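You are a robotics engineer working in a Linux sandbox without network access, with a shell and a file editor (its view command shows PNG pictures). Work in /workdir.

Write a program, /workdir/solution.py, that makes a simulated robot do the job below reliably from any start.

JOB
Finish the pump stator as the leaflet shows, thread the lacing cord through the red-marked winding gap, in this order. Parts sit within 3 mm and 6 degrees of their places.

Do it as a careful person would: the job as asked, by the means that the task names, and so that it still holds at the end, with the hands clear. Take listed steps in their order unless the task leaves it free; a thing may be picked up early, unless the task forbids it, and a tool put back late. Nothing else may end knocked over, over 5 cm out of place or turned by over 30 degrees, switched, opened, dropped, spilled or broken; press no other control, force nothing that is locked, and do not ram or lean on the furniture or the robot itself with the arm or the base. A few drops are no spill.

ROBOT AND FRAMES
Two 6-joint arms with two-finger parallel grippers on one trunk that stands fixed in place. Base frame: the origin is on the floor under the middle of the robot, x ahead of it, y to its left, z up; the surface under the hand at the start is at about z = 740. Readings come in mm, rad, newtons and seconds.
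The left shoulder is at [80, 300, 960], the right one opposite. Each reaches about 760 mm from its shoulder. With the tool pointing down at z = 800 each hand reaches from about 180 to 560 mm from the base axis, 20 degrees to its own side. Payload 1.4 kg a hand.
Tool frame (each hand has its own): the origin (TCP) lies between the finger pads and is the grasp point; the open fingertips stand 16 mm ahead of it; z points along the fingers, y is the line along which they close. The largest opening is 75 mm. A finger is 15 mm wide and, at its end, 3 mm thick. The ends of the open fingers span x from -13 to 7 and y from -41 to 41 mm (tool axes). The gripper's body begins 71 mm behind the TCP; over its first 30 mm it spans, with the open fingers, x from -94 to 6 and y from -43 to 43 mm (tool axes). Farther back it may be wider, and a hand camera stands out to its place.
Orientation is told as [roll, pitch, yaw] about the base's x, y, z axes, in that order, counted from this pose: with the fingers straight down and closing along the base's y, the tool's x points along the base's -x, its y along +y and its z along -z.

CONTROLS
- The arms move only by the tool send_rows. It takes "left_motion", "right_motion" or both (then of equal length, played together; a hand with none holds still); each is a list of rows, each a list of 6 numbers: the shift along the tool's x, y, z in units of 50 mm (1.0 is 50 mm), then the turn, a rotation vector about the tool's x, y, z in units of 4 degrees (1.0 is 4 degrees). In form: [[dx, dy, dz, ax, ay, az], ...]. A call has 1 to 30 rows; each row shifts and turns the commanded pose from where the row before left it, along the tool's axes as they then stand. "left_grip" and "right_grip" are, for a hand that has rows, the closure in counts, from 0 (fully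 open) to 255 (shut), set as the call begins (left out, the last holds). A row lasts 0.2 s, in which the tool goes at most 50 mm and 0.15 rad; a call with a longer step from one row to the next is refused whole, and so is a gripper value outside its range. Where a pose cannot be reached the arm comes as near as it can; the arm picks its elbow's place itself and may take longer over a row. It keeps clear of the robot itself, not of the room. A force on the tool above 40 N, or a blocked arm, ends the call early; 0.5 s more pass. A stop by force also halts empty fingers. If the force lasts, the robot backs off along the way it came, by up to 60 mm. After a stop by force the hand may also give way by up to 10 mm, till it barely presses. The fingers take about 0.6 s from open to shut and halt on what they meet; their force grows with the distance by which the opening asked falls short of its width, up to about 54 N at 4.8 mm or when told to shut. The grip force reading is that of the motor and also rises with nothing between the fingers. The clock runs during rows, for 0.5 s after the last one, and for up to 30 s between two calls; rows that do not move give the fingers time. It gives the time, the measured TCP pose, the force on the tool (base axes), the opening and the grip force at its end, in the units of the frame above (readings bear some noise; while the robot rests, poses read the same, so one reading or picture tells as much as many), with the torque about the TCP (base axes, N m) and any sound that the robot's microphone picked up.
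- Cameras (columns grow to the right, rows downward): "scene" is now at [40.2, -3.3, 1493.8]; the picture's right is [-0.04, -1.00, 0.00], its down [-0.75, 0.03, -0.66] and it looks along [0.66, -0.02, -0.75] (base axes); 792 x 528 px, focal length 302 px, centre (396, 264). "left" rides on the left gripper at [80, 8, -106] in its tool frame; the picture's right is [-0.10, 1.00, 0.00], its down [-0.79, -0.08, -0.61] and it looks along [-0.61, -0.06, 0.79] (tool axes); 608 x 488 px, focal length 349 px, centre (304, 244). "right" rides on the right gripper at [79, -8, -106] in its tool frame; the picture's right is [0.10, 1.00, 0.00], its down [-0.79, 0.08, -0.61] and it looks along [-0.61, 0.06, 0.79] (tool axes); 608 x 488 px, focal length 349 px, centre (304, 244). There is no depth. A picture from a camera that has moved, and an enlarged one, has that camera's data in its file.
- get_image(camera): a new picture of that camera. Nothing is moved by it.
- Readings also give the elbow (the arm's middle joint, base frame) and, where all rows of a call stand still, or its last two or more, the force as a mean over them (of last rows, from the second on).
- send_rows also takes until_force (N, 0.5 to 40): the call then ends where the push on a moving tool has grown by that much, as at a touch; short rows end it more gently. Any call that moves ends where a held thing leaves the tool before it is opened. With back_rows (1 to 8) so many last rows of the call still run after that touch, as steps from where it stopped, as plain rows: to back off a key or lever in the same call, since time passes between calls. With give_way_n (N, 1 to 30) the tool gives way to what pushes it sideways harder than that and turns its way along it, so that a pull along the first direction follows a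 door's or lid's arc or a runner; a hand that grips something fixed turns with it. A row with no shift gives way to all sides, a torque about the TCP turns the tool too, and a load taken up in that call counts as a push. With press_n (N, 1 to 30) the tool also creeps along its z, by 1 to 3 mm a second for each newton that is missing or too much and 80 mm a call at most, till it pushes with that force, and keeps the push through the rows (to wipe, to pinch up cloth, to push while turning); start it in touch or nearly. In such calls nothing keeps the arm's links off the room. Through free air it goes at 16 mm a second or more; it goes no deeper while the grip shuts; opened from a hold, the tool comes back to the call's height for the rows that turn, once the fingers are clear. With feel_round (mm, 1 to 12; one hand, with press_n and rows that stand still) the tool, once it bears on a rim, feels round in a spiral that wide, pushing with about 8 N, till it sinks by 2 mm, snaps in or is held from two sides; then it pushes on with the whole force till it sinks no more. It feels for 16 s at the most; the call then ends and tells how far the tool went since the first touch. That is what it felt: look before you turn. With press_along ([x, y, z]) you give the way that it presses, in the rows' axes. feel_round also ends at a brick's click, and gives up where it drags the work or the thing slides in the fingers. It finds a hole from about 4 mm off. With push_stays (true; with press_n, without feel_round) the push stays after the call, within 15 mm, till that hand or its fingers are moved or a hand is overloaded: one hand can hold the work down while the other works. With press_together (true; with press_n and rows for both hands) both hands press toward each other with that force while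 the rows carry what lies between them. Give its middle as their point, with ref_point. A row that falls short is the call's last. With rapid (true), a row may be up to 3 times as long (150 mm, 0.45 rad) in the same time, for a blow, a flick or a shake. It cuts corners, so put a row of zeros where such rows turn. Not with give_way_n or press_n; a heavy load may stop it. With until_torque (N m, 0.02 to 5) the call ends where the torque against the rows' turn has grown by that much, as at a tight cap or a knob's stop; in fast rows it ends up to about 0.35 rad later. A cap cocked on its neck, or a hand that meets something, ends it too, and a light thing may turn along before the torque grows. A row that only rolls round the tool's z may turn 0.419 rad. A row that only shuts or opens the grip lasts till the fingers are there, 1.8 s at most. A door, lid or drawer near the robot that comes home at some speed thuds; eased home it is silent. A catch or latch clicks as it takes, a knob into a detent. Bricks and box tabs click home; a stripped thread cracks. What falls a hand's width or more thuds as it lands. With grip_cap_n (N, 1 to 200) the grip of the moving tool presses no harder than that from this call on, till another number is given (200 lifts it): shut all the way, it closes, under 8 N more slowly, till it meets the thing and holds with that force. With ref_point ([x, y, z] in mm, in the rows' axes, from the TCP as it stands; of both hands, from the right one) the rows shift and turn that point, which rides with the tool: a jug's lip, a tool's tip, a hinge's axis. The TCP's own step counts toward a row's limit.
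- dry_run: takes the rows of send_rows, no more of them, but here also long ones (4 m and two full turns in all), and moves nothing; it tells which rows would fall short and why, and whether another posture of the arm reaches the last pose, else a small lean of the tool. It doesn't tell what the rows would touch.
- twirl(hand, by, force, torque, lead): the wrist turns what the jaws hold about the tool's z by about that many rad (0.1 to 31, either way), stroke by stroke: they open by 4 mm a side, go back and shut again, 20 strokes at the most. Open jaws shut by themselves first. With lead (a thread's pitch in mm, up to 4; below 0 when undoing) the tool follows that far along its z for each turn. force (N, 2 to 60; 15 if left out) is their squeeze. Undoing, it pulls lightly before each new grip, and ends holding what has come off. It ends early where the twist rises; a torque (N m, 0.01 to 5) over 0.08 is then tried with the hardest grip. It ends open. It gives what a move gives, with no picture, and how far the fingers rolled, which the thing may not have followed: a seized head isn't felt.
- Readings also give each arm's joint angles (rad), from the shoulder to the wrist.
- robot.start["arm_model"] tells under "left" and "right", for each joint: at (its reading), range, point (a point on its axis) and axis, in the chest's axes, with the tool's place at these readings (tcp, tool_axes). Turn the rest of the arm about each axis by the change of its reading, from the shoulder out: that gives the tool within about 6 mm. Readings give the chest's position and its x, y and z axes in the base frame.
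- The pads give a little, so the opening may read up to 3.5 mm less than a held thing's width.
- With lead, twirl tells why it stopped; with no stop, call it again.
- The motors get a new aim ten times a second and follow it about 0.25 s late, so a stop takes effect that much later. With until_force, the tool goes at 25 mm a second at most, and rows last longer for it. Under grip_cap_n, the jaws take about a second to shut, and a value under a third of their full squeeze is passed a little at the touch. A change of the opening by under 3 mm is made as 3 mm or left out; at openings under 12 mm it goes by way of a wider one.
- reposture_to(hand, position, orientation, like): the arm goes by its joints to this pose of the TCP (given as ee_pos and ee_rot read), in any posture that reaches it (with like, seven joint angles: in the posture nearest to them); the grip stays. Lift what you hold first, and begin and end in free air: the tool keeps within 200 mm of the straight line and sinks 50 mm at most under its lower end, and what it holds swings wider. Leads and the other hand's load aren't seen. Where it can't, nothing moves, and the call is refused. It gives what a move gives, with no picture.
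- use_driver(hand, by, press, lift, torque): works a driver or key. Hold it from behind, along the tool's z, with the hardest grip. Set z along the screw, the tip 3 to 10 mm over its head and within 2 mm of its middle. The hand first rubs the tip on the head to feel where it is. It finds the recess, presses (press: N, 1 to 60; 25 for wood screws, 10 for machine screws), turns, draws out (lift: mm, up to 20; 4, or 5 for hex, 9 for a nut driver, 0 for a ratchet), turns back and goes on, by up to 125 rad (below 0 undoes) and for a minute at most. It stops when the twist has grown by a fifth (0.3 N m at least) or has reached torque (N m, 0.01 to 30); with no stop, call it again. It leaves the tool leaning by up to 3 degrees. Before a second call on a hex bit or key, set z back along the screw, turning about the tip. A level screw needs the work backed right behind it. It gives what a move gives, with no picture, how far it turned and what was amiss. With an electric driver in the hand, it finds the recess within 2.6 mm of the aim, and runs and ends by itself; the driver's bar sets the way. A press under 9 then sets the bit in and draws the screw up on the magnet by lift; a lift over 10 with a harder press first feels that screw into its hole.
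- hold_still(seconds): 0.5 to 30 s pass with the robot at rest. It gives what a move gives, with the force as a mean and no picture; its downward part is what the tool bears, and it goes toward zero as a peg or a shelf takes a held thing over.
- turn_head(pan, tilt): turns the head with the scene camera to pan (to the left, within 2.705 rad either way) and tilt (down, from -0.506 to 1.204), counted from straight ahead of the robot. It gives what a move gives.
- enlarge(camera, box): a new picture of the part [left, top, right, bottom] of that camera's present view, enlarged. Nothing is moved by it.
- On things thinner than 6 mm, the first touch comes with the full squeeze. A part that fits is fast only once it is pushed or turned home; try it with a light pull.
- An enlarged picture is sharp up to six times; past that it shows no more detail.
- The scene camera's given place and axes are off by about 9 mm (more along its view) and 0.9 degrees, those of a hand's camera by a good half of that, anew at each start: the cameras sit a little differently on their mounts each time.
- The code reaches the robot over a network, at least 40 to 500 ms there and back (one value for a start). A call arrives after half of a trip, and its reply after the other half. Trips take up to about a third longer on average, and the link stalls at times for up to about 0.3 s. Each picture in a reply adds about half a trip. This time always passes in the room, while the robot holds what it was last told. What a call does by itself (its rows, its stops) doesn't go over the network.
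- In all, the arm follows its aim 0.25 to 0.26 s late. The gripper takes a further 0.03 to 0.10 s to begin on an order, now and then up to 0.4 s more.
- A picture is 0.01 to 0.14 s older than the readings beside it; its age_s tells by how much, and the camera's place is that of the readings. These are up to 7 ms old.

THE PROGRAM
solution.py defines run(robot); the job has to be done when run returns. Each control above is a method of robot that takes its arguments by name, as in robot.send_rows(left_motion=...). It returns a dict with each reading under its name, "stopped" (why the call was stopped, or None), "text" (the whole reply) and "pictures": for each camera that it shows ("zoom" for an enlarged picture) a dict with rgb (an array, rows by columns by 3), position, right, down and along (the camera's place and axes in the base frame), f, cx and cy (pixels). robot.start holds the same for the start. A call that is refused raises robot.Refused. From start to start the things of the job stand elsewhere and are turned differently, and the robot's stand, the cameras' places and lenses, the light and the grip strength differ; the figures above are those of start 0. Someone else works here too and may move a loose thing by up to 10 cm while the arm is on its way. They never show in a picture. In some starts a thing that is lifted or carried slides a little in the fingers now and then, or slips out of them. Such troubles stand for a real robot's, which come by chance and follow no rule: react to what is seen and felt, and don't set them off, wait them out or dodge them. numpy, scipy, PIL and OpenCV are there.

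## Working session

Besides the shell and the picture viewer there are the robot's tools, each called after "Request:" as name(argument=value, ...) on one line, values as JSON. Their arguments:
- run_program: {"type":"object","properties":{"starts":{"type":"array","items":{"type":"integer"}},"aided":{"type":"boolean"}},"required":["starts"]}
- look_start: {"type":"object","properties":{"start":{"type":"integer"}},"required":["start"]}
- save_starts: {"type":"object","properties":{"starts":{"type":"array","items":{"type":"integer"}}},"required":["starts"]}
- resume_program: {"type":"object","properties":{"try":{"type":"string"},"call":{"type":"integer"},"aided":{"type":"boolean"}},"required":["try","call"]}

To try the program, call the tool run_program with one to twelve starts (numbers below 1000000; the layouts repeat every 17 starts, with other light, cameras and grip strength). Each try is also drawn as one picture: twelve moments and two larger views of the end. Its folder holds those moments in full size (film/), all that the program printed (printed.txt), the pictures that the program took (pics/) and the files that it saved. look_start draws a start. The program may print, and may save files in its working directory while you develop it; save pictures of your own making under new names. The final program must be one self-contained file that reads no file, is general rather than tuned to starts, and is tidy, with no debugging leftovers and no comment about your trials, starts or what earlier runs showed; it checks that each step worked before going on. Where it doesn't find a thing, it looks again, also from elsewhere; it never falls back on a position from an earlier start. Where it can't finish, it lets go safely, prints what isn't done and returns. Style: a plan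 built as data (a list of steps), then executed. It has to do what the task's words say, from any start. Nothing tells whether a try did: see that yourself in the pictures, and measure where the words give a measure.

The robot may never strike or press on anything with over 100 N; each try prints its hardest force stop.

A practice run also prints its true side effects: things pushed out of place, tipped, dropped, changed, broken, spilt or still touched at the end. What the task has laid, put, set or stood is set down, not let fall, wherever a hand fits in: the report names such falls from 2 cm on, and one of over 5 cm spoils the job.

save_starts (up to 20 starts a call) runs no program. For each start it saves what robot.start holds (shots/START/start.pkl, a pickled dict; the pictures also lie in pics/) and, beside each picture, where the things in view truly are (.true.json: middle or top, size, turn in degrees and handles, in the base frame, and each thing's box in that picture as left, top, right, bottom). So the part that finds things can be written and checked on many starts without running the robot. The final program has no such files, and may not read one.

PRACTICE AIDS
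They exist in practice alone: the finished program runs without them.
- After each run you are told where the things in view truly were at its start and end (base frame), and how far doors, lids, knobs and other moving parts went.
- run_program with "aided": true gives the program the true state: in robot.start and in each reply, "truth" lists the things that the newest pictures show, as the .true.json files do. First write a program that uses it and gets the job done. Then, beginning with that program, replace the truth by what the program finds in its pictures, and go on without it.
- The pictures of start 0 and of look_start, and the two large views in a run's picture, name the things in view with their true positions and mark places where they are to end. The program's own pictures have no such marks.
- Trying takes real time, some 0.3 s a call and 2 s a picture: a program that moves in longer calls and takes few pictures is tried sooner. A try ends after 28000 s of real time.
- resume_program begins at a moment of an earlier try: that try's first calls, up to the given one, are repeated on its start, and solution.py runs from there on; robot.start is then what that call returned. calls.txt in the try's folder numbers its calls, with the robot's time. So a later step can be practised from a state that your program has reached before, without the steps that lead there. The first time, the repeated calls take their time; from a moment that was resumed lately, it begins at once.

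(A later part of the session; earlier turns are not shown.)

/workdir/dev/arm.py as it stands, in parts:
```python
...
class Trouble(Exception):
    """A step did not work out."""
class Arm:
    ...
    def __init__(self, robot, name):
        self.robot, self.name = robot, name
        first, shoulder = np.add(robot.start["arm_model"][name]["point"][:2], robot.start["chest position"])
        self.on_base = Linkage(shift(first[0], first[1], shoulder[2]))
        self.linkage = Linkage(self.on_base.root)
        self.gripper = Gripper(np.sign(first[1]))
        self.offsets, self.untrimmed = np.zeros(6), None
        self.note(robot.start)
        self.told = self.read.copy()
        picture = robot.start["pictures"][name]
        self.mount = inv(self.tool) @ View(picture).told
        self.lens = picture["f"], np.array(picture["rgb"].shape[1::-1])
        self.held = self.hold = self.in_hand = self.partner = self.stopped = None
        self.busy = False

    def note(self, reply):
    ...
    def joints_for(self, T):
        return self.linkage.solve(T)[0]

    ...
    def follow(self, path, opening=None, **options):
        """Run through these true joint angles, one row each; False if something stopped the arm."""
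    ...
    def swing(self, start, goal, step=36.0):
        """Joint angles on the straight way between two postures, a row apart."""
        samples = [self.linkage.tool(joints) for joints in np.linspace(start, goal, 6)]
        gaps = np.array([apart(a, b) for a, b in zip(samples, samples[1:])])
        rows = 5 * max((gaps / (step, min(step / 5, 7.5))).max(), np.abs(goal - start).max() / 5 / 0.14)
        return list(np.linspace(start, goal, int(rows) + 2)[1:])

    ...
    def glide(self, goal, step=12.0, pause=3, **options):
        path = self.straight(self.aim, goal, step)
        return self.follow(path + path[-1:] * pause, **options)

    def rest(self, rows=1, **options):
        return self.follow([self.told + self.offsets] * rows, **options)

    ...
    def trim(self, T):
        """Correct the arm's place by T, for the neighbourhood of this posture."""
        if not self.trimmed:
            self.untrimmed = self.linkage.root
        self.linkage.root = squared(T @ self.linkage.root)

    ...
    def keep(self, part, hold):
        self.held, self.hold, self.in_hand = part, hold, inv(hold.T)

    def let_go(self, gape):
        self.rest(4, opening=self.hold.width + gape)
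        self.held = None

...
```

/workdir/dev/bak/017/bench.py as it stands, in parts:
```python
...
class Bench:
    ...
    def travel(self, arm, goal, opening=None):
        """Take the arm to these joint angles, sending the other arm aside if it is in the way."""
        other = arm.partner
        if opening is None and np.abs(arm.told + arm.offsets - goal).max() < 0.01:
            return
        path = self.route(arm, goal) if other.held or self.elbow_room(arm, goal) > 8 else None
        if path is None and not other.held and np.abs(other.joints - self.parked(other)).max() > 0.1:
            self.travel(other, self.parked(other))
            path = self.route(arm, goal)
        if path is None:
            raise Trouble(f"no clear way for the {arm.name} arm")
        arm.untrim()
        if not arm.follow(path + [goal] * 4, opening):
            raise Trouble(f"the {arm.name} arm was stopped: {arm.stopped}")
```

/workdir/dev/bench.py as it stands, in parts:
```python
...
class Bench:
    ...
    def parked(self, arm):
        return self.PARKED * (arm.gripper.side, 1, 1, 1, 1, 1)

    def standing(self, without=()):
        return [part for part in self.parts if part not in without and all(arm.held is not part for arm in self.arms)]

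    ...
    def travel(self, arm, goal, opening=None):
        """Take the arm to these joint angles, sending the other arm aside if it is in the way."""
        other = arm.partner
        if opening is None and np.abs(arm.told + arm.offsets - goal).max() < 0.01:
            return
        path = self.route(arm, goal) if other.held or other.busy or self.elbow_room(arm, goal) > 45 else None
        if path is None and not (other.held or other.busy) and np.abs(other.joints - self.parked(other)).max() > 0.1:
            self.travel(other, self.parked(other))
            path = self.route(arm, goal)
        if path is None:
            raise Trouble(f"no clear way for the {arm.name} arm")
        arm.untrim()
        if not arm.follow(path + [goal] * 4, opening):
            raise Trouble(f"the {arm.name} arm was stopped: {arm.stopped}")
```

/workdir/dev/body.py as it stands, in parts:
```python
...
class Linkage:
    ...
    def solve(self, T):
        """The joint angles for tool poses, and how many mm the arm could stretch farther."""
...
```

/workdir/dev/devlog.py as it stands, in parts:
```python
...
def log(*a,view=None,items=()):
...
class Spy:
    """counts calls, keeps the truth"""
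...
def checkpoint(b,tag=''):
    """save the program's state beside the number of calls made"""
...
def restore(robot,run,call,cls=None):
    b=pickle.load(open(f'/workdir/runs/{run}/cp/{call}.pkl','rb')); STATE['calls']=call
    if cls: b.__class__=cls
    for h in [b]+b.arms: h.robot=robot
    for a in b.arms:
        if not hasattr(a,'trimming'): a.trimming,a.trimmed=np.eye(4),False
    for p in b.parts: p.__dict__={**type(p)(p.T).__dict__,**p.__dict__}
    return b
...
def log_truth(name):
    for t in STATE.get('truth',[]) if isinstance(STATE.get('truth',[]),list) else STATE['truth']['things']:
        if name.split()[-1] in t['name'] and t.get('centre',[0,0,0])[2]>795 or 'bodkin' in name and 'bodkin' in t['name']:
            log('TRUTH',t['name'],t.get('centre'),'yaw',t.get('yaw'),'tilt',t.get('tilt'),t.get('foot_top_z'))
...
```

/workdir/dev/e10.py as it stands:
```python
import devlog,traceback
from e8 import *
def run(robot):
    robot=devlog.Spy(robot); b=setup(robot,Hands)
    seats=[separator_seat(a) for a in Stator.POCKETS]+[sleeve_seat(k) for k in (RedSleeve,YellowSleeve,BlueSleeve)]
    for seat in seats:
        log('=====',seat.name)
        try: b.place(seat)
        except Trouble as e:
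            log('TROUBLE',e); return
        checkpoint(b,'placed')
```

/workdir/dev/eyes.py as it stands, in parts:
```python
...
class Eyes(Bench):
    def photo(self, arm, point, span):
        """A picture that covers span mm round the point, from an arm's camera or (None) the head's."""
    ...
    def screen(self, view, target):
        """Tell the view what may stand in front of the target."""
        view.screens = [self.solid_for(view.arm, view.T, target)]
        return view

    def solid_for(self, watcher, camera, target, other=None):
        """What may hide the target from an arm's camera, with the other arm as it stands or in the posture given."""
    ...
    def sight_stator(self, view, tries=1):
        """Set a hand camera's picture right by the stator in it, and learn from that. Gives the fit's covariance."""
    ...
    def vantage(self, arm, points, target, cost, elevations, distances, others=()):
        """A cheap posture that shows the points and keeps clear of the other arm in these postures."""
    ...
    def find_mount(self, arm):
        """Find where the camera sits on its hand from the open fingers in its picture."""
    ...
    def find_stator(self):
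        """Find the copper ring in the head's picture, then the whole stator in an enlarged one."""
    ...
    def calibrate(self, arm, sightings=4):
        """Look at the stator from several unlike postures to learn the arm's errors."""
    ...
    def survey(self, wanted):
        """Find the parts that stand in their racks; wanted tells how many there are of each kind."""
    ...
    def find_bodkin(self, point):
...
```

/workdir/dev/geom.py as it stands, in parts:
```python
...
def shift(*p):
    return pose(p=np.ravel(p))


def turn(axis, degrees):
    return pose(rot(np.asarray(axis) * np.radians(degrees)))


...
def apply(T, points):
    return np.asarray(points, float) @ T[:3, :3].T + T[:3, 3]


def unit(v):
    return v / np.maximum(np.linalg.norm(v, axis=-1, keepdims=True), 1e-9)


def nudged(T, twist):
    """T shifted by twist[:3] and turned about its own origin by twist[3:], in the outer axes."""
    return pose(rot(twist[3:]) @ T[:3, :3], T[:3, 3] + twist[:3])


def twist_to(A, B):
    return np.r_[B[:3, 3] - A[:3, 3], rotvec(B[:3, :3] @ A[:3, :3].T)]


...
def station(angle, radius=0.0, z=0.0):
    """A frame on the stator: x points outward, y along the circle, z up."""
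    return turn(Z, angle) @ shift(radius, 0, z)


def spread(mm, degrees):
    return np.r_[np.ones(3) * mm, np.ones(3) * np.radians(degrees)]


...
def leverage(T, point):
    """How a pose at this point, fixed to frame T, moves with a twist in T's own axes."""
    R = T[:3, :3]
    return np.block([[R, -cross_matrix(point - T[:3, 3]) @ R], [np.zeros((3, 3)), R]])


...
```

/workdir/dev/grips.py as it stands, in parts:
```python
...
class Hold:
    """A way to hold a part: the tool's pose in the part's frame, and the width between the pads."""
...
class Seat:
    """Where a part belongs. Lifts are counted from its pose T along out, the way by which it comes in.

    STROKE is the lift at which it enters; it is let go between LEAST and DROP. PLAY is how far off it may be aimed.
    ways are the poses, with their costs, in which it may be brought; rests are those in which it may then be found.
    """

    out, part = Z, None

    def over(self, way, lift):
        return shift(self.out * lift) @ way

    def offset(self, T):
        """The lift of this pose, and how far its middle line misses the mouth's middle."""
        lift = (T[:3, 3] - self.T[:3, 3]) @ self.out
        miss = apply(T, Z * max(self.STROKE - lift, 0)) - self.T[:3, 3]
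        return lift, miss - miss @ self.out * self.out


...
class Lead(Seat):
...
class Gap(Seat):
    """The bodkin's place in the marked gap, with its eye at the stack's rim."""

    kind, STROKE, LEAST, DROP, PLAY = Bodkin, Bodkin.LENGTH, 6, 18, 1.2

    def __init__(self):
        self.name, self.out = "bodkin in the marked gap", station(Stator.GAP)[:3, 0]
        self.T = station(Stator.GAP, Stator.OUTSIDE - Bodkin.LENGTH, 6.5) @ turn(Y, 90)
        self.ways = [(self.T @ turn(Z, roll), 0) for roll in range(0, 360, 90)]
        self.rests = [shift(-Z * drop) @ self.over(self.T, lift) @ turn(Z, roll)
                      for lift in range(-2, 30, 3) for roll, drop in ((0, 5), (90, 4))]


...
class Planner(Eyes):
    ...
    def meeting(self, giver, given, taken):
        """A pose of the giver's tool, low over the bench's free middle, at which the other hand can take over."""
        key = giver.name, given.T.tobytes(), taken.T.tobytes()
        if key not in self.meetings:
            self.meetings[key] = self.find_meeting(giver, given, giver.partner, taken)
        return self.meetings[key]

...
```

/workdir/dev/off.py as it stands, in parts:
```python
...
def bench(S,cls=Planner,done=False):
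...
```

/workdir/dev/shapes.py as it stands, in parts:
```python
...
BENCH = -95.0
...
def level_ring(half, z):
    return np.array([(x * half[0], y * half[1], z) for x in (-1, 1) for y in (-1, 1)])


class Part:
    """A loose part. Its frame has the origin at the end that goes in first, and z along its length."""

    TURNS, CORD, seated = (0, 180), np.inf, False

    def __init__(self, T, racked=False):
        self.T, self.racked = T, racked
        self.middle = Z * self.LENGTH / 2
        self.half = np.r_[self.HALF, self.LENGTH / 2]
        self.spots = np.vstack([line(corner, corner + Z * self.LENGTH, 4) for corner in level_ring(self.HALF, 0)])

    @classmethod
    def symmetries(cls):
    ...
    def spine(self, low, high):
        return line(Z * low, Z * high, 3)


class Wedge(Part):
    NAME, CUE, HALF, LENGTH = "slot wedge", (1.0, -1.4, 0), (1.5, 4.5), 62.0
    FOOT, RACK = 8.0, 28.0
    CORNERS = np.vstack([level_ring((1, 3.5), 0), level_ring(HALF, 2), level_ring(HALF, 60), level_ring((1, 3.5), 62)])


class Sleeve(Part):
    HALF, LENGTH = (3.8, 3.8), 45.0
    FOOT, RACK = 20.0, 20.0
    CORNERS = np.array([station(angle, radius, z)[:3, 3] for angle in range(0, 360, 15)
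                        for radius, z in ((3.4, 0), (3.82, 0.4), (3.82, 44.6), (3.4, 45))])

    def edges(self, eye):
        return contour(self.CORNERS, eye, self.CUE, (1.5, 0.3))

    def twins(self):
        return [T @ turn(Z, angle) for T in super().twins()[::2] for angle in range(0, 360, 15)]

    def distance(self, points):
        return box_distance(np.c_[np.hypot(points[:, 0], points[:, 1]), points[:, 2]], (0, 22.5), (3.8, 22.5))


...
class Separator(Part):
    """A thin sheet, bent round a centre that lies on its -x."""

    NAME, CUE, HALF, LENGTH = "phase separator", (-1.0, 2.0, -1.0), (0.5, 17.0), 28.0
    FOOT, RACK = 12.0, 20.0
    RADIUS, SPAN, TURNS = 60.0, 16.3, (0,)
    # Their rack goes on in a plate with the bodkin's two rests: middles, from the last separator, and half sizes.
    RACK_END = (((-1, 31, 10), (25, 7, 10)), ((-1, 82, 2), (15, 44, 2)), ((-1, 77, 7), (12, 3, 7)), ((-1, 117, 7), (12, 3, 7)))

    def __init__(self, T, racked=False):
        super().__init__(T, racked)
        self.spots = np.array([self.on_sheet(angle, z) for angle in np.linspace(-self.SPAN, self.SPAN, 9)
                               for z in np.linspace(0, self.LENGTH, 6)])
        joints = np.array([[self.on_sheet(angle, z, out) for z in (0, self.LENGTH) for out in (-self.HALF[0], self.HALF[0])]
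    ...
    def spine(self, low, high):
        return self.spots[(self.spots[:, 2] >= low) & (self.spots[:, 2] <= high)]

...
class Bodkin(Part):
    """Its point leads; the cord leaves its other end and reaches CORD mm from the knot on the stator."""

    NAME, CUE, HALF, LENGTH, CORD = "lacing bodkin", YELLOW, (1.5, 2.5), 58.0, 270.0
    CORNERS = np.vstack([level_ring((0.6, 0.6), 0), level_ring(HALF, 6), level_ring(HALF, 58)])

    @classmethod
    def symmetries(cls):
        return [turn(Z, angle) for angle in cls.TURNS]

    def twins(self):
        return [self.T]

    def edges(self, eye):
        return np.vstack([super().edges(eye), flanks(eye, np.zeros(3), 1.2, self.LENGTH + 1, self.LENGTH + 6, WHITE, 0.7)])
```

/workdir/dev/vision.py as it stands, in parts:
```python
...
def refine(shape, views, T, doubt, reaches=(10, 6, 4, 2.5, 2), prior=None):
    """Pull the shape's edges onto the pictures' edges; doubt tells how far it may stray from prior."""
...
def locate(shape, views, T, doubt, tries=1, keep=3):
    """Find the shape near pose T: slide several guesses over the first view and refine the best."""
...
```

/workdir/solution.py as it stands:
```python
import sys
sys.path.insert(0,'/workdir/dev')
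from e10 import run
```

```bash
cd /workdir/dev; python3 - <<'EOF'
s=open('bench.py').read()
s=s.replace("if other.held or other.busy or","if other.held or").replace("not (other.held or other.busy)","not other.held")
open('bench.py','w').write(s)
s=open('arm.py').read()
s=s.replace("        self.busy = False\n","")
open('arm.py','w').write(s)
s=open('devlog.py').read()
s=s.replace("""        if not hasattr(a,'trimming'): a.trimming,a.trimmed=np.eye(4),False
""","""        if not hasattr(a,'untrimmed'): a.untrimmed=None
""")
open('devlog.py','w').write(s)
EOF
cat > hands.py <<'EOF'
from grips import *

# ---------------------------------------------------------------- taking hold of parts


class Lost(Trouble):
    """A part is not where it should be."""

    def __init__(self, part):
        super().__init__(f"the {part.NAME} is not where it should be")
        self.part = part


class Hands(Planner):
    DRIFT = np.diag(spread(0.8, 0.4) ** 2)
    SNUG = np.r_[1.2, 0.4, 1.2, np.radians([1, 2, 1])]
    SLID = np.r_[5, 0.4, 5, np.radians([1.5, 10, 1.5])]

    def settle(self, arm, goal, tolerance, tries=5):
        """Bring the tool to the goal by its readings, but no deeper than what it bears on."""
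        moving = arm.glide(goal)
        for _ in range(tries):
            miss = twist_to(arm.tool, goal)[:3]
            log("  settle", miss, arm.force)
            miss[2] *= miss[2] > 0 or arm.force[2] < 3.5
            if not moving or np.linalg.norm(miss * (1, 1, 0.7)) < tolerance:
                break
            moving = arm.glide(shift(0.8 * miss) @ arm.aim)

    def lead(self, arm, carried, goal, way, step, force=3.5, steer=0.6):
        """Advance a pose that rides on the tool along this way to the goal; False if it bears on something first."""
        lag = max(arm.lag @ way, 0)
        for _ in range(30):
            here = arm.tool @ carried
            miss = twist_to(here, goal)
            ahead = miss[:3] @ way
            log("  lead", ahead, miss[:3] - ahead * way, "lag", arm.lag, arm.force)
            if ahead < 1.2:
                return True
            if -arm.force @ way > force or arm.lag @ way > lag + 12:
                break
            advance = min(ahead, max(ahead / 2, 2.5), step) * way + steer * (miss[:3] - ahead * way)
            turning = steer * miss[3:] * (np.linalg.norm(miss[3:]) > np.radians(1))
            if not arm.glide(nudged(here, np.r_[advance, turning]) @ inv(here) @ arm.aim, pause=2):
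                break
        return False

    def exposed(self, part):
        """Points along a part that are not sunk in a rack, the stator or a hand."""
        points = apply(part.T, part.spine(0, part.LENGTH))
        covered = self.solid_for(None, HERE, part)(points)
        return points if covered.all() else points[~covered]

    def look_at(self, arm, part, doubt, tries=1):
        """Find a part in a hand's own picture, as that arm's readings place it."""
        stray = np.sqrt(np.diag(doubt)[:3].max())
        view = self.screen(self.photo(arm, part.centre, part.LENGTH + 25 + 5 * stray), part)
        fit = locate(part, [view], part.T, doubt, tries)
        log("look", arm.name, part.NAME, fit.share, fit.count, twist_to(part.T, fit.T),
            np.sqrt(np.diag(fit.covariance))[:3] if fit.count else None, view=view, items=[(part, fit.T)])
        if fit.share < 0.5 or fit.count < 15:
            return None
        part.T = fit.T
        return fit

    def lookout(self, arm, part, tool):
        """A posture near this hold from which the part is seen from another side."""
        near = arm.joints_for(tool @ shift(-Z * self.BACK_OFF))
        unwanted = np.array([unit(part.centre - (tool @ arm.mount)[:3, 3]), part.T[:3, 2]])

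        def cost(sights, postures):
            return np.abs(postures - near) @ (2, 2, 1, 1, 1, 0.5) + 10 * np.maximum(np.abs(sights @ unwanted.T) - 0.8, 0).sum(1)

        others = [arm.partner.joints] if arm.partner.held else []
        return self.vantage(arm, self.exposed(part), part, cost, (0 if others else 15, 70), (170, 240), others)

    def grasp(self, arm, part, hold, doubt):
        """Steer the open hand onto a part by its own pictures, and shut it."""
        opening, before = hold.width + self.GAPE, part.centre
        for tries in (8, 24):
            self.travel(arm, self.lookout(arm, part, part.T @ hold.T), opening)
            fit = self.look_at(arm, part, np.diag(doubt ** 2), tries)
            if fit:
                break
        else:
            raise Lost(part)
        if part.racked and not arm.partner.held:
            self.move_racks(before, part.centre - before, part)
        self.travel(arm, arm.joints_for(part.T @ hold.T @ shift(-Z * self.BACK_OFF)))
        self.settle(arm, part.T @ hold.T @ shift(-Z * 14), 2.5)
        self.look_at(arm, part, fit.covariance + 2 * self.DRIFT, 3)
        self.settle(arm, part.T @ hold.T, 1.2)
        astray = twist_to(HERE, inv(part.T @ hold.T) @ arm.tool)
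        arm.rest(5, opening=0)
        log("closed", arm.opening, astray, arm.force)
        if not -3.5 < arm.opening - hold.width < 2 or arm.opening < min(hold.width - 2, 0.7):
            self.back_off(arm, opening)
            raise Trouble(f"the fingers missed the {part.NAME}")
        arm.keep(part, Hold(hold.T @ nudged(HERE, astray * (1, 0, 1, 0, 1, 0)), hold.width))

    def back_off(self, arm, opening):
        arm.rest(4, opening=opening)
        arm.held = None
        arm.glide(arm.aim @ shift(-Z * (self.BACK_OFF + 10)))

    def move_racks(self, place, way, without):
        """Where one part of a rack proves to stand elsewhere, so does the rest of that rack."""
        way = way * (1, 1, 0)
        self.racks = [(middle + way * (np.linalg.norm(middle - place) < 200), half) for middle, half in self.racks]
        for part in self.standing([without]):
            if not part.seated and np.linalg.norm(part.centre - place) < 200:
                part.T = shift(way) @ part.T

    def fit_held(self, arm, view):
        """Find the held part in its own hand's picture. Gives the covariance of its pose in the fingers."""
        part, tool = arm.held, view.T @ inv(arm.mount)
        prior = tool @ inv(arm.hold.T)
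        lever = leverage(tool, prior[:3, 3])
        snug, slid = (lever @ np.diag(doubt ** 2) @ lever.T for doubt in (self.SNUG, self.SLID))
        self.screen(view, part)
        fit = refine(part, [view], tool @ arm.in_hand, snug, (8, 5, 3, 2), prior)
        other = locate(part, [view], prior, slid, 8, 2)
        moved_on = other.share > max(fit.share + 0.08, 0.5) and other.count > fit.count + 6
        log("held", part.NAME, fit.share, fit.count, twist_to(HERE, inv(prior) @ fit.T), "| wide", other.share, other.count,
            twist_to(HERE, inv(prior) @ other.T), "SLID" * int(moved_on), view=view, items=[(part, (other if moved_on else fit).T)])
        if moved_on:
            fit, arm.hold = other, Hold(inv(other.T) @ tool, arm.hold.width)
        if fit.share < 0.3 and arm.opening < 0.7:
            raise Lost(part)
        if fit.share >= 0.3:
            arm.in_hand = inv(tool) @ fit.T
        part.T = tool @ arm.in_hand
        return fit.covariance if fit.share >= 0.3 else slid

    def inspect(self, arm):
        part = arm.held
        part.T = arm.tool @ arm.in_hand
        self.fit_held(arm, self.photo(arm, part.centre, part.LENGTH + 40))

    def pick(self, chain):
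        (arm, hold), part = chain.links[0], chain.part
        part.T = chain.start
        self.grasp(arm, part, hold, np.r_[7, 7, 2.5, np.radians([2, 2, 2])] if part.racked else spread(2.5, 2))
        part.seated = False
        arm.glide(shift(Z * 40) @ arm.aim, 6)
        self.inspect(arm)

    def hand_over(self, chain):
        (giver, given), (taker, taken) = chain.links[:2]
        part = giver.held
        self.travel(giver, giver.joints_for(self.meeting(giver, given, taken)))
        self.inspect(giver)
        if giver.hold is given:
            checkpoint(self, "meeting")
            self.grasp(taker, part, taken, spread(4, 2))
            self.back_off(giver, given.width + self.GAPE)
            self.inspect(taker)

    def study(self, part):
        """Find out from two sides how a lying part lies; the head's camera has told roughly where."""
        arm = min(self.arms, key=lambda arm: np.linalg.norm(arm.linkage.root[:3, 3] - part.centre))
        sight, level = unit(part.centre - self.head[:3, 3]), unit(np.cross(Z, part.T[:3, 2]))
        doubt = np.diag(spread(3, 3) ** 2)
        doubt[:3, :3] += np.outer(sight, sight) * 7 ** 2
        doubt[3:, 3:] += np.outer(level, level) * np.radians(10) ** 2
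        guesses = []
        for S in (HERE, shift(Z * part.LENGTH) @ turn(X, 180)):
            lever = leverage(shift(part.centre), (part.T @ S)[:3, 3])
            guesses += [(0, part.T @ S @ turn(Z, roll), lever @ doubt @ lever.T) for roll in (0, 90)]
        for elevations in ((60, 85), (15, 35)):
            def cost(sights, postures):
                return np.abs(postures - arm.joints).max(1) + 5 * np.abs(sights @ part.T[:3, 2])

            self.travel(arm, self.vantage(arm, self.exposed(part), part, cost, elevations, (170, 240)))
            view = self.screen(self.photo(arm, part.centre, part.LENGTH + 60), part)
            fits = [(merit, locate(part, [view], T, doubt + self.DRIFT, 12)) for merit, T, doubt in guesses]
            guesses = sorted([(merit + fit.merit, fit.T, fit.covariance) for merit, fit in fits if fit.share > 0.4], key=lambda guess: -guess[0])
            log("study", [(round(m, 2), round(f.merit, 2), round(f.share, 2), apply(f.T, part.middle).round(1), f.T[2, :3].round(2)) for m, f in fits],
                view=view, items=[(part, guesses[0][1])] if guesses else [])
            if not guesses:
                raise Lost(part)
            part.T = guesses[0][1]
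        for _ in range(3):
            gap = self.gap(np.insert(apply(part.T, part.spots), 3, 0, 1), [part])
            part.T = shift(-Z * np.clip(gap, -1.2, 1.2)) @ part.T
EOF
cat > work.py <<'EOF'
from hands import *

# ---------------------------------------------------------------- putting parts in


class Fitter(Hands):
    def post(self, arm, tools, points, part):
        """Send the other hand's camera to where it sees these points from the side while the arm's tool takes these poses."""
        watcher = arm.partner
        own = unit(points.mean(0) - (tools[0] @ arm.mount)[:3, 3])

        def cost(sights, postures):
            return np.abs(postures - watcher.joints).max(1) + 10 * np.maximum(np.abs(sights @ own) - 0.5, 0)

        others = [arm.joints_for(tool) for tool in tools]
        try:
            self.travel(watcher, self.vantage(watcher, points, part, cost, (15, 60), (220, 320), others))
        except Trouble as trouble:
            log("no post", trouble)
            return
        if not watcher.trimmed:
            self.sight_stator(self.photo(watcher, Z * 25, 200), 12)

    def watch(self, arm, point, span, part):
        """A picture of a part from an arm's camera that the stator has set right, or None."""
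        local = apply(inv(arm.camera), point)
        if not (arm.trimmed and local[2] < 400 and (np.abs(local[:2]) < local[2] * arm.lens[1] / arm.lens[0] / 2).all()):
            return None
        view = self.photo(arm, point, span)
        self.sight_stator(view)
        return self.screen(view, part)

    def measure(self, arm, seat, span=125):
        """Set the held part's pose right by pictures of it with the stator from both hands."""
        part = arm.held
        part.T = arm.tool @ arm.in_hand
        point = (part.centre + seat.over(seat.T, seat.STROKE)[:3, 3]) / 2
        view = self.photo(arm, point, span)
        placed = self.sight_stator(view, 4 if arm.trimmed else 16)
        held = self.fit_held(arm, view)
        lever = leverage(HERE, part.T[:3, 3])
        placed = self.DRIFT * (2 if arm.trimmed else 12) if placed is None else lever @ placed @ lever.T * 4 + self.DRIFT / 4
        view = self.watch(arm.partner, point, span, part)
        if view:
            fit = locate(part, [view], part.T, placed + 4 * held, 3)
            miss = twist_to(part.T, fit.T)
            log("watched", fit.share, fit.count, miss, view=view, items=[(part, fit.T)])
            if fit.share > 0.45 and fit.count > 12:
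                arm.trim(nudged(part.T, placed @ np.linalg.solve(placed + 4 * held, miss)) @ inv(part.T))
                arm.in_hand, part.T = inv(arm.tool) @ fit.T, fit.T
        lift, miss = seat.offset(part.T)
        log("AT", lift - seat.STROKE, miss @ station(np.degrees(np.arctan2(*seat.T[1::-1, 3])))[:3, :3])
        return lift, miss

    def enter(self, arm, seat, chain):
        """Line the held part up with the seat's mouth and lead it in; True if the pictures show it inside."""
        def lead(lift, step):
            self.lead(arm, arm.in_hand, seat.over(chain.way, lift), -seat.out, step, seat.FORCE)

        self.measure(arm, seat)
        lead(seat.STROKE + 4, 3)
        for _ in range(6):
            miss = twist_to(self.measure(arm, seat) and arm.held.T, chain.way)[:3]
            miss -= miss @ seat.out * seat.out
            if np.linalg.norm(miss) < seat.PLAY:
                break
            arm.glide(shift(0.8 * miss) @ arm.aim)
        checkpoint(self, "mouth")
        lead(max(seat.STROKE - seat.ENTRY, chain.lift), 3)
        lift, miss = self.measure(arm, seat)
        return lift < seat.STROKE - 2.5 and np.linalg.norm(miss) < seat.ASTRAY

    def insert(self, chain, seat):
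        """Put the held part into its seat and let go; False if it has slid so that it needs another hold."""
        arm, hold = chain.links[0]
        part = arm.held
        tools = [seat.over(chain.way, lift) @ hold.T for lift in (seat.STROKE, chain.lift, seat.STROKE + self.APPROACH)]
        self.travel(arm, arm.joints_for(tools[-1]))
        points = np.vstack([apply(seat.over(chain.way, seat.STROKE + 4), part.spine(0, part.LENGTH * 0.6)),
                            apply(seat.T, part.spine(*part.SHOWN))])
        self.post(arm, tools, points, part)
        checkpoint(self, "approach")
        self.measure(arm, seat, 200)
        for _ in range(6):
            if arm.hold is not hold:
                return False
            self.lead(arm, arm.in_hand, seat.over(chain.way, seat.STROKE + self.HOVER), -seat.out, 14, 8)
            if self.enter(arm, seat, chain):
                break
            arm.glide(seat.over(arm.aim, seat.ENTRY + 20), 5)
        else:
            raise Trouble(f"the {part.NAME} would not go in")
        self.lead(arm, arm.in_hand, seat.over(chain.way, chain.lift), -seat.out, 7, seat.FORCE + 2.5, 0.2)
        checkpoint(self, "release")
        self.measure(arm, seat)
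        arm.let_go(5)
        part.T, part.seated, seat.part = seat.T, True, part
        arm.glide(seat.over(arm.aim, part.LENGTH / 2 + 15), 6)
        return True

    def examine(self, seat):
        """Find how the part has come to rest in its seat, from both hands."""
        part = seat.part
        point = apply(part.T, Z * np.mean(part.SHOWN))
        views = [view for view in (self.watch(arm, point, 130, part) for arm in self.arms) if view]
        fits = [refine(part, views, T, np.r_[0.8, 0.8, 0.8, np.radians([2, 2, 2])], (6, 4, 2.5, 2)) for T in seat.rests]
        fit = max(fits, key=lambda fit: fit.merit)
        for view in views:
            log("examine", view.arm.name, [round(fit.merit, 2) for fit in fits], view=view, items=[(part, fit.T)])
        log("SEATED", fit.share, fit.count, twist_to(HERE, inv(seat.T) @ fit.T))
        log_truth(part.NAME)
        return fit

    def place(self, seat):
        for _ in range(12):
            holder = next((arm for arm in self.arms if arm.held), None)
            chain = self.chain(seat, [part for part in self.parts if isinstance(part, seat.kind) and not part.seated], holder)
            if not holder:
                self.pick(chain)
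            elif len(chain.links) > 1:
                self.hand_over(chain)
            elif self.insert(chain, seat):
                return
        raise Trouble("it keeps sliding in the fingers")
EOF
python3 - <<'EOF'
s=open('/workdir/dev/work.py').read()
s=s.replace("""            miss = twist_to(self.measure(arm, seat) and arm.held.T, chain.way)[:3]
            miss -= miss @ seat.out * seat.out
            if np.linalg.norm(miss) < seat.PLAY:
                break
            arm.glide(shift(0.8 * miss) @ arm.aim)
""","""            _, miss = self.measure(arm, seat)
            if np.linalg.norm(miss) < seat.PLAY:
                break
            arm.glide(shift(-0.8 * miss) @ arm.aim)
""")
open('/workdir/dev/work.py','w').write(s)
s=open('/workdir/dev/grips.py').read()
s=s.replace('''    STROKE is the lift at which it enters; it is let go between LEAST and DROP. PLAY is how far off it may be aimed.
    ways are''','''    It enters at STROKE, aimed within PLAY; ENTRY deeper it is within ASTRAY of the middle, unless it has gone past.
    It is let go between LEAST and DROP. FORCE tells that it bears on something.
    ways are''')
s=s.replace("    out, part = Z, None\n","    ENTRY, ASTRAY, FORCE = 8, 3.0, 3.5\n    out, part = Z, None\n")
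s=s.replace("""    kind, STROKE, LEAST, DROP, PLAY = Bodkin, Bodkin.LENGTH, 6, 18, 1.2
""","""    kind, STROKE, LEAST, DROP, PLAY = Bodkin, Bodkin.LENGTH, 6, 18, 1.5
    ENTRY, ASTRAY, FORCE = 8, 3.5, 7
""")
open('/workdir/dev/grips.py','w').write(s)
s=open('/workdir/dev/shapes.py').read()
s=s.replace("    FOOT, RACK = 8.0, 28.0\n","    FOOT, RACK, SHOWN = 8.0, 28.0, (55, 62)\n")
s=s.replace("    FOOT, RACK = 20.0, 20.0\n","    FOOT, RACK, SHOWN = 20.0, 20.0, (10, 45)\n")
s=s.replace("    FOOT, RACK = 12.0, 20.0\n","    FOOT, RACK, SHOWN = 12.0, 20.0, (20, 28)\n")
s=s.replace('''    CORNERS = np.vstack([level_ring((0.6, 0.6), 0)''','''    SHOWN = (0, 15)
    CORNERS = np.vstack([level_ring((0.6, 0.6), 0)''')
s=s.replace('''    """A loose part. Its frame has the origin at the end that goes in first, and z along its length."""''','''    """A loose part. Its frame has the origin at the end that goes in first, and z along its length.

    In its rack, which is RACK high, that end stands FOOT over the bench. SHOWN is the stretch that shows when it is in place.
    """''')
open('/workdir/dev/shapes.py','w').write(s)
EOF
cat > e11.py <<'EOF'
import devlog,traceback,os
from work import *
def setup(robot,cls):
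    b=cls(robot)
    for arm in b.arms:
        ok=b.find_mount(arm)
        arm.follow(arm.swing(arm.told,b.parked(arm)))
        if not ok: b.find_mount(arm)
    assert b.find_stator()
    b.survey({BlueSleeve:1,YellowSleeve:1,RedSleeve:1,Separator:3,Wedge:6})
    T=b.find_bodkin((-60,-150,BENCH))
    b.parts.append(Bodkin(T))
    for arm in b.arms:
        b.calibrate(arm); log('offsets',list(np.degrees(arm.offsets).round(2)),arm.linkage.root[:3,3])
        if arm.name=='left': b.travel(arm,b.parked(arm))
    checkpoint(b,'setup')
    return b
def run(robot):
    start=int(os.getcwd().split('start')[-1])
    robot=devlog.Spy(robot)
    try:
        b=setup(robot,Fitter)
        if start in (0,18,24):
            b.study(b.parts[-1]); log_truth('bodkin'); checkpoint(b,'studied')
            seats=[Gap()]
        else:
            seats=[Lead(k) for k in (RedSleeve,YellowSleeve,BlueSleeve)]
        for seat in seats:
            log('=====',seat.name)
            b.place(seat); b.examine(seat)
            if isinstance(seat,Lead): b.stator.sleeved.add(seat.kind.COLOUR)
            checkpoint(b,'placed')
    except Exception:
        log(traceback.format_exc())
EOF
sed -i 's/e10/e11/' ../solution.py; ./py -c "import e11"; python3 -m pyflakes --version 2>&1 | head -1
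```

```text
python3.13: No module named pyflakes
```

```bash
cd /workdir/dev; sed -i 's/return lift < seat.STROKE - 2.5 and/return lift < seat.STROKE - 1.8 and/' work.py; grep -n "STROKE - 1.8" work.py; cat ../solution.py
```

```text
70:        return lift < seat.STROKE - 1.8 and np.linalg.norm(miss) < seat.ASTRAY
import sys
sys.path.insert(0,'/workdir/dev')
from e11 import run
```

Request:
run_program(starts=[0,18,24,2,10], aided=true)

```text
start 0: the program ran to its end; ended at 108 s after 37 calls; force stops 0; side effects: none; picture: runs/018_start0/film.png
truly, at the start (base frame, mm): slot wedge middle [546.0, 365.0, 779.0], turned -90.0 degrees; slot wedge middle [546.0, 329.0, 779.0], turned -90.0 degrees; slot wedge middle [546.0, 293.0, 779.0], turned -90.0 degrees; slot wedge middle [546.0, 257.0, 779.0], turned -90.0 degrees; slot wedge middle [546.0, 221.0, 779.0], turned -90.0 degrees; slot wedge middle [546.0, 185.0, 779.0], turned -90.0 degrees; phase separator middle [525.0, -200.0, 766.0], turned -90.0 degrees; phase separator middle [525.0, -248.0, 766.0], turned -90.0 degrees; phase separator middle [525.0, -296.0, 766.0], turned -90.0 degrees; blue lead sleeve middle [525.0, -345.0, 782.0], turned -90.0 degrees; lacing cord middle [500.0, -54.0, 772.0]; red-marked winding gap top [554.0, 4.0, 843.0], turned -45.0 degrees; lacing bodkin middle [517.0, -105.0, 755.0], turned -91.0 degrees; yellow patch lead middle [500.0, 549.0, 743.0]; blue patch lead middle [600.0, 549.0, 743.0]; blue plug middle [626.0, 660.0, 746.0], turned 0.0 degrees
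truly, at the end (base frame, mm): slot wedge middle [546.0, 365.0, 779.0], turned -90.0 degrees; slot wedge middle [546.0, 329.0, 779.0], turned -90.0 degrees; slot wedge middle [546.0, 293.0, 779.0], turned -90.0 degrees; slot wedge middle [546.0, 257.0, 779.0], turned -90.0 degrees; slot wedge middle [546.0, 221.0, 779.0], turned -90.0 degrees; slot wedge middle [546.0, 185.0, 779.0], turned -90.0 degrees; phase separator middle [525.0, -200.0, 766.0], turned -90.0 degrees; phase separator middle [525.0, -248.0, 766.0], turned -90.0 degrees; phase separator middle [525.0, -296.0, 766.0], turned -90.0 degrees; red lead sleeve middle [525.0, -382.0, 782.0], turned -90.0 degrees; blue lead sleeve middle [525.0, -345.0, 782.0], turned -90.0 degrees; lacing cord middle [500.0, -54.0, 772.0]; red-marked winding gap top [554.0, 4.0, 843.0], turned -45.0 degrees; lacing bodkin middle [517.0, -105.0, 755.0], turned -91.0 degrees; yellow patch lead middle [500.0, 549.0, 743.0]; yellow plug middle [474.0, 660.0, 746.0], turned 0.0 degrees

start 18: the program ran to its end; ended at 100 s after 36 calls; force stops 0; side effects: none; picture: runs/018_start18/film.png
truly, at the start (base frame, mm): slot wedge middle [496.0, 365.0, 779.0], turned -90.0 degrees; slot wedge middle [496.0, 329.0, 779.0], turned -90.0 degrees; slot wedge middle [496.0, 293.0, 779.0], turned -90.0 degrees; slot wedge middle [496.0, 257.0, 779.0], turned -90.0 degrees; slot wedge middle [496.0, 221.0, 779.0], turned -90.0 degrees; slot wedge middle [496.0, 185.0, 779.0], turned -90.0 degrees; phase separator middle [475.0, -200.0, 766.0], turned -90.0 degrees; phase separator middle [475.0, -248.0, 766.0], turned -90.0 degrees; phase separator middle [475.0, -296.0, 766.0], turned -90.0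 degrees; red lead sleeve middle [475.0, -382.0, 782.0], turned -90.0 degrees; yellow lead sleeve middle [475.0, -419.0, 782.0], turned -90.0 degrees; blue lead sleeve middle [475.0, -345.0, 782.0], turned -90.0 degrees; lacing cord middle [454.0, -55.0, 772.0]; red-marked winding gap top [504.0, 4.0, 843.0], turned -45.0 degrees; lacing bodkin middle [488.0, -113.0, 746.0], turned -91.0 degrees; yellow patch lead middle [450.0, 549.0, 743.0]
truly, at the end (base frame, mm): slot wedge middle [496.0, 365.0, 779.0], turned -90.0 degrees; slot wedge middle [496.0, 329.0, 779.0], turned -90.0 degrees; slot wedge middle [496.0, 293.0, 779.0], turned -90.0 degrees; slot wedge middle [496.0, 257.0, 779.0], turned -90.0 degrees; slot wedge middle [496.0, 221.0, 779.0], turned -90.0 degrees; slot wedge middle [496.0, 185.0, 779.0], turned -90.0 degrees; phase separator middle [475.0, -200.0, 766.0], turned -90.0 degrees; phase separator middle [475.0, -248.0, 766.0], turned -90.0 degrees; red lead sleeve middle [475.0, -382.0, 782.0], turned -90.0 degrees; yellow lead sleeve middle [475.0, -419.0, 782.0], turned -90.0 degrees; blue lead sleeve middle [475.0, -345.0, 782.0], turned -90.0 degrees; lacing cord middle [454.0, -55.0, 772.0]; red-marked winding gap top [504.0, 4.0, 843.0], turned -45.0 degrees; lacing bodkin middle [488.0, -113.0, 746.0], turned -91.0 degrees; yellow patch lead middle [450.0, 549.0, 743.0]; yellow plug middle [424.0, 660.0, 746.0], turned 0.0 degrees

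start 24: the program ran to its end; ended at 97 s after 34 calls; force stops 0; side effects: none; picture: runs/018_start24/film.png
truly, at the start (base frame, mm): slot wedge middle [446.0, 465.0, 779.0], turned -90.0 degrees; slot wedge middle [446.0, 429.0, 779.0], turned -90.0 degrees; slot wedge middle [446.0, 393.0, 779.0], turned -90.0 degrees; slot wedge middle [446.0, 357.0, 779.0], turned -90.0 degrees; slot wedge middle [446.0, 321.0, 779.0], turned -90.0 degrees; slot wedge middle [446.0, 285.0, 779.0], turned -90.0 degrees; phase separator middle [425.0, -100.0, 766.0], turned -90.0 degrees; phase separator middle [425.0, -148.0, 766.0], turned -90.0 degrees; phase separator middle [425.0, -196.0, 766.0], turned -90.0 degrees; red lead sleeve middle [425.0, -282.0, 782.0], turned -90.0 degrees; yellow lead sleeve middle [425.0, -319.0, 782.0], turned -90.0 degrees; blue lead sleeve middle [425.0, -245.0, 782.0], turned -90.0 degrees; lacing cord middle [400.0, 45.0, 773.0]; red-marked winding gap top [454.0, 104.0, 843.0], turned -45.0 degrees; lacing bodkin middle [419.0, -19.0, 755.0], turned -89.0 degrees; pump stator leaflet middle [764.0, 241.0, 873.0], turned -82.0 degrees
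truly, at the end (base frame, mm): slot wedge middle [446.0, 465.0, 779.0], turned -90.0 degrees; slot wedge middle [446.0, 429.0, 779.0], turned -90.0 degrees; slot wedge middle [446.0, 393.0, 779.0], turned -90.0 degrees; slot wedge middle [446.0, 357.0, 779.0], turned -90.0 degrees; slot wedge middle [446.0, 321.0, 779.0], turned -90.0 degrees; slot wedge middle [446.0, 285.0, 779.0], turned -90.0 degrees; red lead sleeve middle [425.0, -282.0, 782.0], turned -90.0 degrees; yellow lead sleeve middle [425.0, -319.0, 782.0], turned -90.0 degrees; lacing cord middle [400.0, 45.0, 773.0]; red-marked winding gap top [454.0, 104.0, 843.0], turned -45.0 degrees; lacing bodkin middle [419.0, -19.0, 755.0], turned -89.0 degrees; yellow patch lead middle [400.0, 649.0, 743.0]; blue patch lead middle [500.0, 649.0, 743.0]; yellow plug middle [374.0, 760.0, 746.0], turned 0.0 degrees; pump stator leaflet middle [764.0, 241.0, 873.0], turned -82.0 degrees

start 2: the program ran to its end; ended at 349 s after 178 calls; force stops 0; side effects: none; picture: runs/018_start2/film.png
truly, at the start (base frame, mm): slot wedge middle [496.0, 315.0, 779.0], turned -90.0 degrees; slot wedge middle [496.0, 279.0, 779.0], turned -90.0 degrees; slot wedge middle [496.0, 243.0, 779.0], turned -90.0 degrees; slot wedge middle [496.0, 207.0, 779.0], turned -90.0 degrees; slot wedge middle [496.0, 171.0, 779.0], turned -90.0 degrees; slot wedge middle [496.0, 135.0, 779.0], turned -90.0 degrees; phase separator middle [475.0, -250.0, 766.0], turned -90.0 degrees; phase separator middle [475.0, -298.0, 766.0], turned -90.0 degrees; phase separator middle [475.0, -346.0, 766.0], turned -90.0 degrees; red lead sleeve middle [475.0, -432.0, 782.0], turned -90.0 degrees; yellow lead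 sleeve middle [475.0, -469.0, 782.0], turned -90.0 degrees; blue lead sleeve middle [475.0, -395.0, 782.0], turned -90.0 degrees; lacing cord middle [453.0, -103.0, 772.0]; red-marked winding gap top [504.0, -46.0, 843.0], turned -45.0 degrees; lacing bodkin middle [481.0, -153.0, 755.0], turned -86.0 degrees; yellow patch lead middle [450.0, 499.0, 743.0]
truly, at the end (base frame, mm): slot wedge middle [496.0, 315.0, 779.0], turned -90.0 degrees; slot wedge middle [496.0, 279.0, 779.0], turned -90.0 degrees; slot wedge middle [496.0, 243.0, 779.0], turned -90.0 degrees; slot wedge middle [496.0, 207.0, 779.0], turned -90.0 degrees; slot wedge middle [496.0, 171.0, 779.0], turned -90.0 degrees; slot wedge middle [496.0, 135.0, 779.0], turned -90.0 degrees; phase separator middle [475.0, -250.0, 766.0], turned -90.0 degrees; phase separator middle [475.0, -298.0, 766.0], turned -90.0 degrees; red lead sleeve middle [570.0, 55.0, 896.0], turned 38.0 degrees; yellow lead sleeve middle [545.0, 61.0, 896.0], turned -31.0 degrees; blue lead sleeve middle [512.0, 49.0, 889.0], turned 20.0 degrees; lacing cord middle [453.0, -103.0, 772.0]; lacing bodkin middle [481.0, -153.0, 755.0], turned -86.0 degrees; yellow patch lead middle [450.0, 499.0, 743.0]; blue patch lead middle [550.0, 499.0, 743.0]; pump stator leaflet middle [843.0, -129.0, 873.0], turned -91.0 degrees

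start 10: the program ran to its end; ended at 366 s after 200 calls; force stops 0; side effects: none; picture: runs/018_start10/film.png
truly, at the start (base frame, mm): slot wedge middle [496.0, 265.0, 779.0], turned -90.0 degrees; slot wedge middle [496.0, 229.0, 779.0], turned -90.0 degrees; slot wedge middle [496.0, 193.0, 779.0], turned -90.0 degrees; slot wedge middle [496.0, 157.0, 779.0], turned -90.0 degrees; slot wedge middle [496.0, 121.0, 779.0], turned -90.0 degrees; slot wedge middle [496.0, 85.0, 779.0], turned -90.0 degrees; phase separator middle [475.0, -300.0, 766.0], turned -90.0 degrees; phase separator middle [475.0, -348.0, 766.0], turned -90.0 degrees; phase separator middle [475.0, -396.0, 766.0], turned -90.0 degrees; red lead sleeve middle [475.0, -482.0, 782.0], turned -90.0 degrees; yellow lead sleeve middle [475.0, -519.0, 782.0], turned -90.0 degrees; blue lead sleeve middle [475.0, -445.0, 782.0], turned -90.0 degrees; lacing cord middle [451.0, -154.0, 772.0]; red-marked winding gap top [504.0, -96.0, 843.0], turned -45.0 degrees; yellow patch lead middle [450.0, 449.0, 743.0]; blue patch lead middle [550.0, 449.0, 743.0]
truly, at the end (base frame, mm): slot wedge middle [496.0, 265.0, 779.0], turned -90.0 degrees; slot wedge middle [496.0, 229.0, 779.0], turned -90.0 degrees; slot wedge middle [496.0, 193.0, 779.0], turned -90.0 degrees; slot wedge middle [496.0, 157.0, 779.0], turned -90.0 degrees; slot wedge middle [496.0, 121.0, 779.0], turned -90.0 degrees; slot wedge middle [496.0, 85.0, 779.0], turned -90.0 degrees; phase separator middle [475.0, -300.0, 766.0], turned -90.0 degrees; red lead sleeve middle [571.0, 6.0, 896.0], turned 37.0 degrees; yellow lead sleeve middle [545.0, 10.0, 896.0], turned -33.0 degrees; blue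 lead sleeve middle [520.0, 6.0, 896.0], turned -64.0 degrees; lacing cord middle [451.0, -154.0, 772.0]; red-marked winding gap top [504.0, -96.0, 843.0], turned -45.0 degrees; lacing bodkin middle [475.0, -207.0, 755.0], turned -91.0 degrees; pump stator leaflet middle [815.0, -73.0, 873.0], turned -103.0 degrees; blue patch lead middle [550.0, 449.0, 743.0]; yellow patch lead middle [450.0, 449.0, 743.0]
```

```bash
cd /workdir/runs; for r in 0 18 24; do echo == $r; grep -v "stator\|sleeve \[\|wedge \[\|separator \[" 018_start$r/log.txt | cut -c1-420 | tail -22; done
```

```text
== 0
  124 c33 t94 TRUTH lacing bodkin [517.0, -105.0, 755.0] yaw -91.00 tilt 0 [754.0, 757.0] 
  124 c33 t94 CHECKPOINT 33 studied 
  124 c33 t94 ===== bodkin in the marked gap 
  127 c33 t94 chain 5.13 [('right', 33)] 9.00 
  127 c33 t94 vantage right 1.00 1 [-85.99 -87.84 169.82] 
  133 c35 t104 look right lacing bodkin 0.42 58 [-0.29 -0.07 -0.23  1.18 -0.37 -2.42] [0.8  1.06 1.57] [ov15]
  133 c35 t104 vantage right 1.00 1 [ -78.77 -108.8   116.47] 
  137 c37 t107 look right lacing bodkin 0.35 48 [-0.14 -1.25 -0.4   2.64 -0.27 -2.44] [0.88 1.49 1.41] [ov16]
  137 c37 t107 Traceback (most recent call last):
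  File "/workdir/dev/e11.py", line 30, in run
    b.place(seat); b.examine(seat)
    ~~~~~~~^^^^^^
  File "/workdir/dev/work.py", line 118, in place
    self.pick(chain)
    ~~~~~~~~~^^^^^^^
  File "/workdir/dev/hands.py", line 143, in pick
    self.grasp(arm, part, hold, np.r_[7, 7, 2.5, np.radians([2, 2, 2])] if part.racked else spread(2.5, 2))
    ~~~~~~~~~~^^^^^^^^^^^^^^^^^^^^^^^^^^^^^^^^^^^^^^^^^^^^^^^^^^^^^^^^^^^^^^^^^^^^^^^^^^^^^^^^^^^^^^^^^^^^^
  File "/workdir/dev/hands.py", line 86, in grasp
    raise Lost(part)
hands.Lost: the lacing bodkin is not where it should be
 
== 18
  120 c32 t88 TRUTH lacing bodkin [488.0, -113.0, 746.0] yaw -91.00 tilt 90 [744.0, 749.0] 
  120 c32 t88 CHECKPOINT 32 studied 
  120 c32 t88 ===== bodkin in the marked gap 
  123 c32 t88 chain 6.88 [('right', 31)] 15.00 
  123 c32 t88 vantage right 1.00 1 [ -86.91 -100.61  146.85] 
  129 c34 t97 look right lacing bodkin 0.43 54 [-3.45 -1.02 -2.54  0.77 -0.09 -0.81] [0.93 1.13 1.84] [ov15]
  129 c34 t97 vantage right 1.00 1 [ -88.19 -121.81  148.86] 
  131 c36 t99 look right lacing bodkin 0.44 55 [-2.03 -2.91 -3.09  1.39 -0.15 -0.75] [0.92 1.29 1.78] [ov16]
  131 c36 t99 Traceback (most recent call last):
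  File "/workdir/dev/e11.py", line 30, in run
    b.place(seat); b.examine(seat)
    ~~~~~~~^^^^^^
  File "/workdir/dev/work.py", line 118, in place
    self.pick(chain)
    ~~~~~~~~~^^^^^^^
  File "/workdir/dev/hands.py", line 143, in pick
    self.grasp(arm, part, hold, np.r_[7, 7, 2.5, np.radians([2, 2, 2])] if part.racked else spread(2.5, 2))
    ~~~~~~~~~~^^^^^^^^^^^^^^^^^^^^^^^^^^^^^^^^^^^^^^^^^^^^^^^^^^^^^^^^^^^^^^^^^^^^^^^^^^^^^^^^^^^^^^^^^^^^^
  File "/workdir/dev/hands.py", line 86, in grasp
    raise Lost(part)
hands.Lost: the lacing bodkin is not where it should be
 
== 24
    0 c0 t0 wall clock 1798956790.47 
    2 c1 t0 mount left 0.91 [ 7.59 -5.9  -9.21  0.23 -0.57  0.24] [ov1]
    6 c3 t3 mount right 0.93 [ 1.06  0.41  2.92  0.02 -0.09 -0.25] [ov2]
   12 c6 t6 scene 0.83 563 [479.81 150.58 833.03] [ov3]
   25 c10 t6 bodkin [((0.45), (0.69), ([ -72., -166.,  -85.]), ([ 0.18, -0.98, -0.  ])), ((0.3), (0.53), ([ -72., -166.,  -85.]), ([-0.18,  0.98,  0.  ])), ((0.18), (0.4), ([ -73., -164.,  -85.]), ([-0.15,  0.99, -0.  ])), ((0.25), (0.49), ([ -74., -155.,  -85.]), ([-0.18,  0.98,  0.  ])), ((0.2), (0.4), ([ 19.,  -6., -85.]), ([-0.21,  0.98,  0.  ]))] [ov4]
   65 c19 t43 offsets [(0.4), (0.18), (-0.01), (0.57), (1.7), (-2.71)] [-435.12  158.31  126.22] 
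  112 c30 t87 offsets [(0.14), (-0.46), (0.97), (-3.25), (-2.87), (1.32)] [-450.64 -444.68  123.01] 
  112 c30 t87 CHECKPOINT 30 setup 
  112 c30 t87 vantage right 1.00 1 [-18.76  -3.9  190.87] 
  119 c32 t92 study [(0, (0.62), (0.64), ([ -75.9, -167. ,  -86.9]), ([ 0.97,  0.03, -0.25])), (0, (0.58), (0.63), ([ -75.8, -165.1,  -79.9]), ([ 0.07, -0.98, -0.18])), (0, (0.49), (0.52), ([ -75.8, -167.7,  -85.9]), ([0.99, 0.  , 0.15])), (0, (0.45), (0.46), ([ -75.5, -166.1,  -81.6]), ([-0.04, -0.98,  0.19]))] [ov13]
  119 c32 t92 vantage right 0.93 1 [-149.88  -32.01   93.  ] 
  126 c34 t97 study [((0.62), (0.27), (0.29), ([ -75.5, -166.6,  -92.4]), ([ 0.99,  0.03, -0.14])), ((0.58), (0.22), (0.29), ([ -74.8, -166.3,  -92. ]), ([ 0.11, -0.99, -0.1 ])), ((0.49), (0.12), (0.09), ([ -75.7, -167.3,  -88.3]), ([1.  , 0.  , 0.06])), ((0.45), (0.16), (0.14), ([ -74.5, -168.1,  -92.9]), ([-0.06, -0.97,  0.23]))] [ov14]
  126 c34 t97 Traceback (most recent call last):
  File "/workdir/dev/e11.py", line 24, in run
    b.study(b.parts[-1]); log_truth('bodkin'); checkpoint(b,'studied')
    ~~~~~~~^^^^^^^^^^^^^
  File "/workdir/dev/hands.py", line 181, in study
    raise Lost(part)
hands.Lost: the lacing bodkin is not where it should be
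 
```

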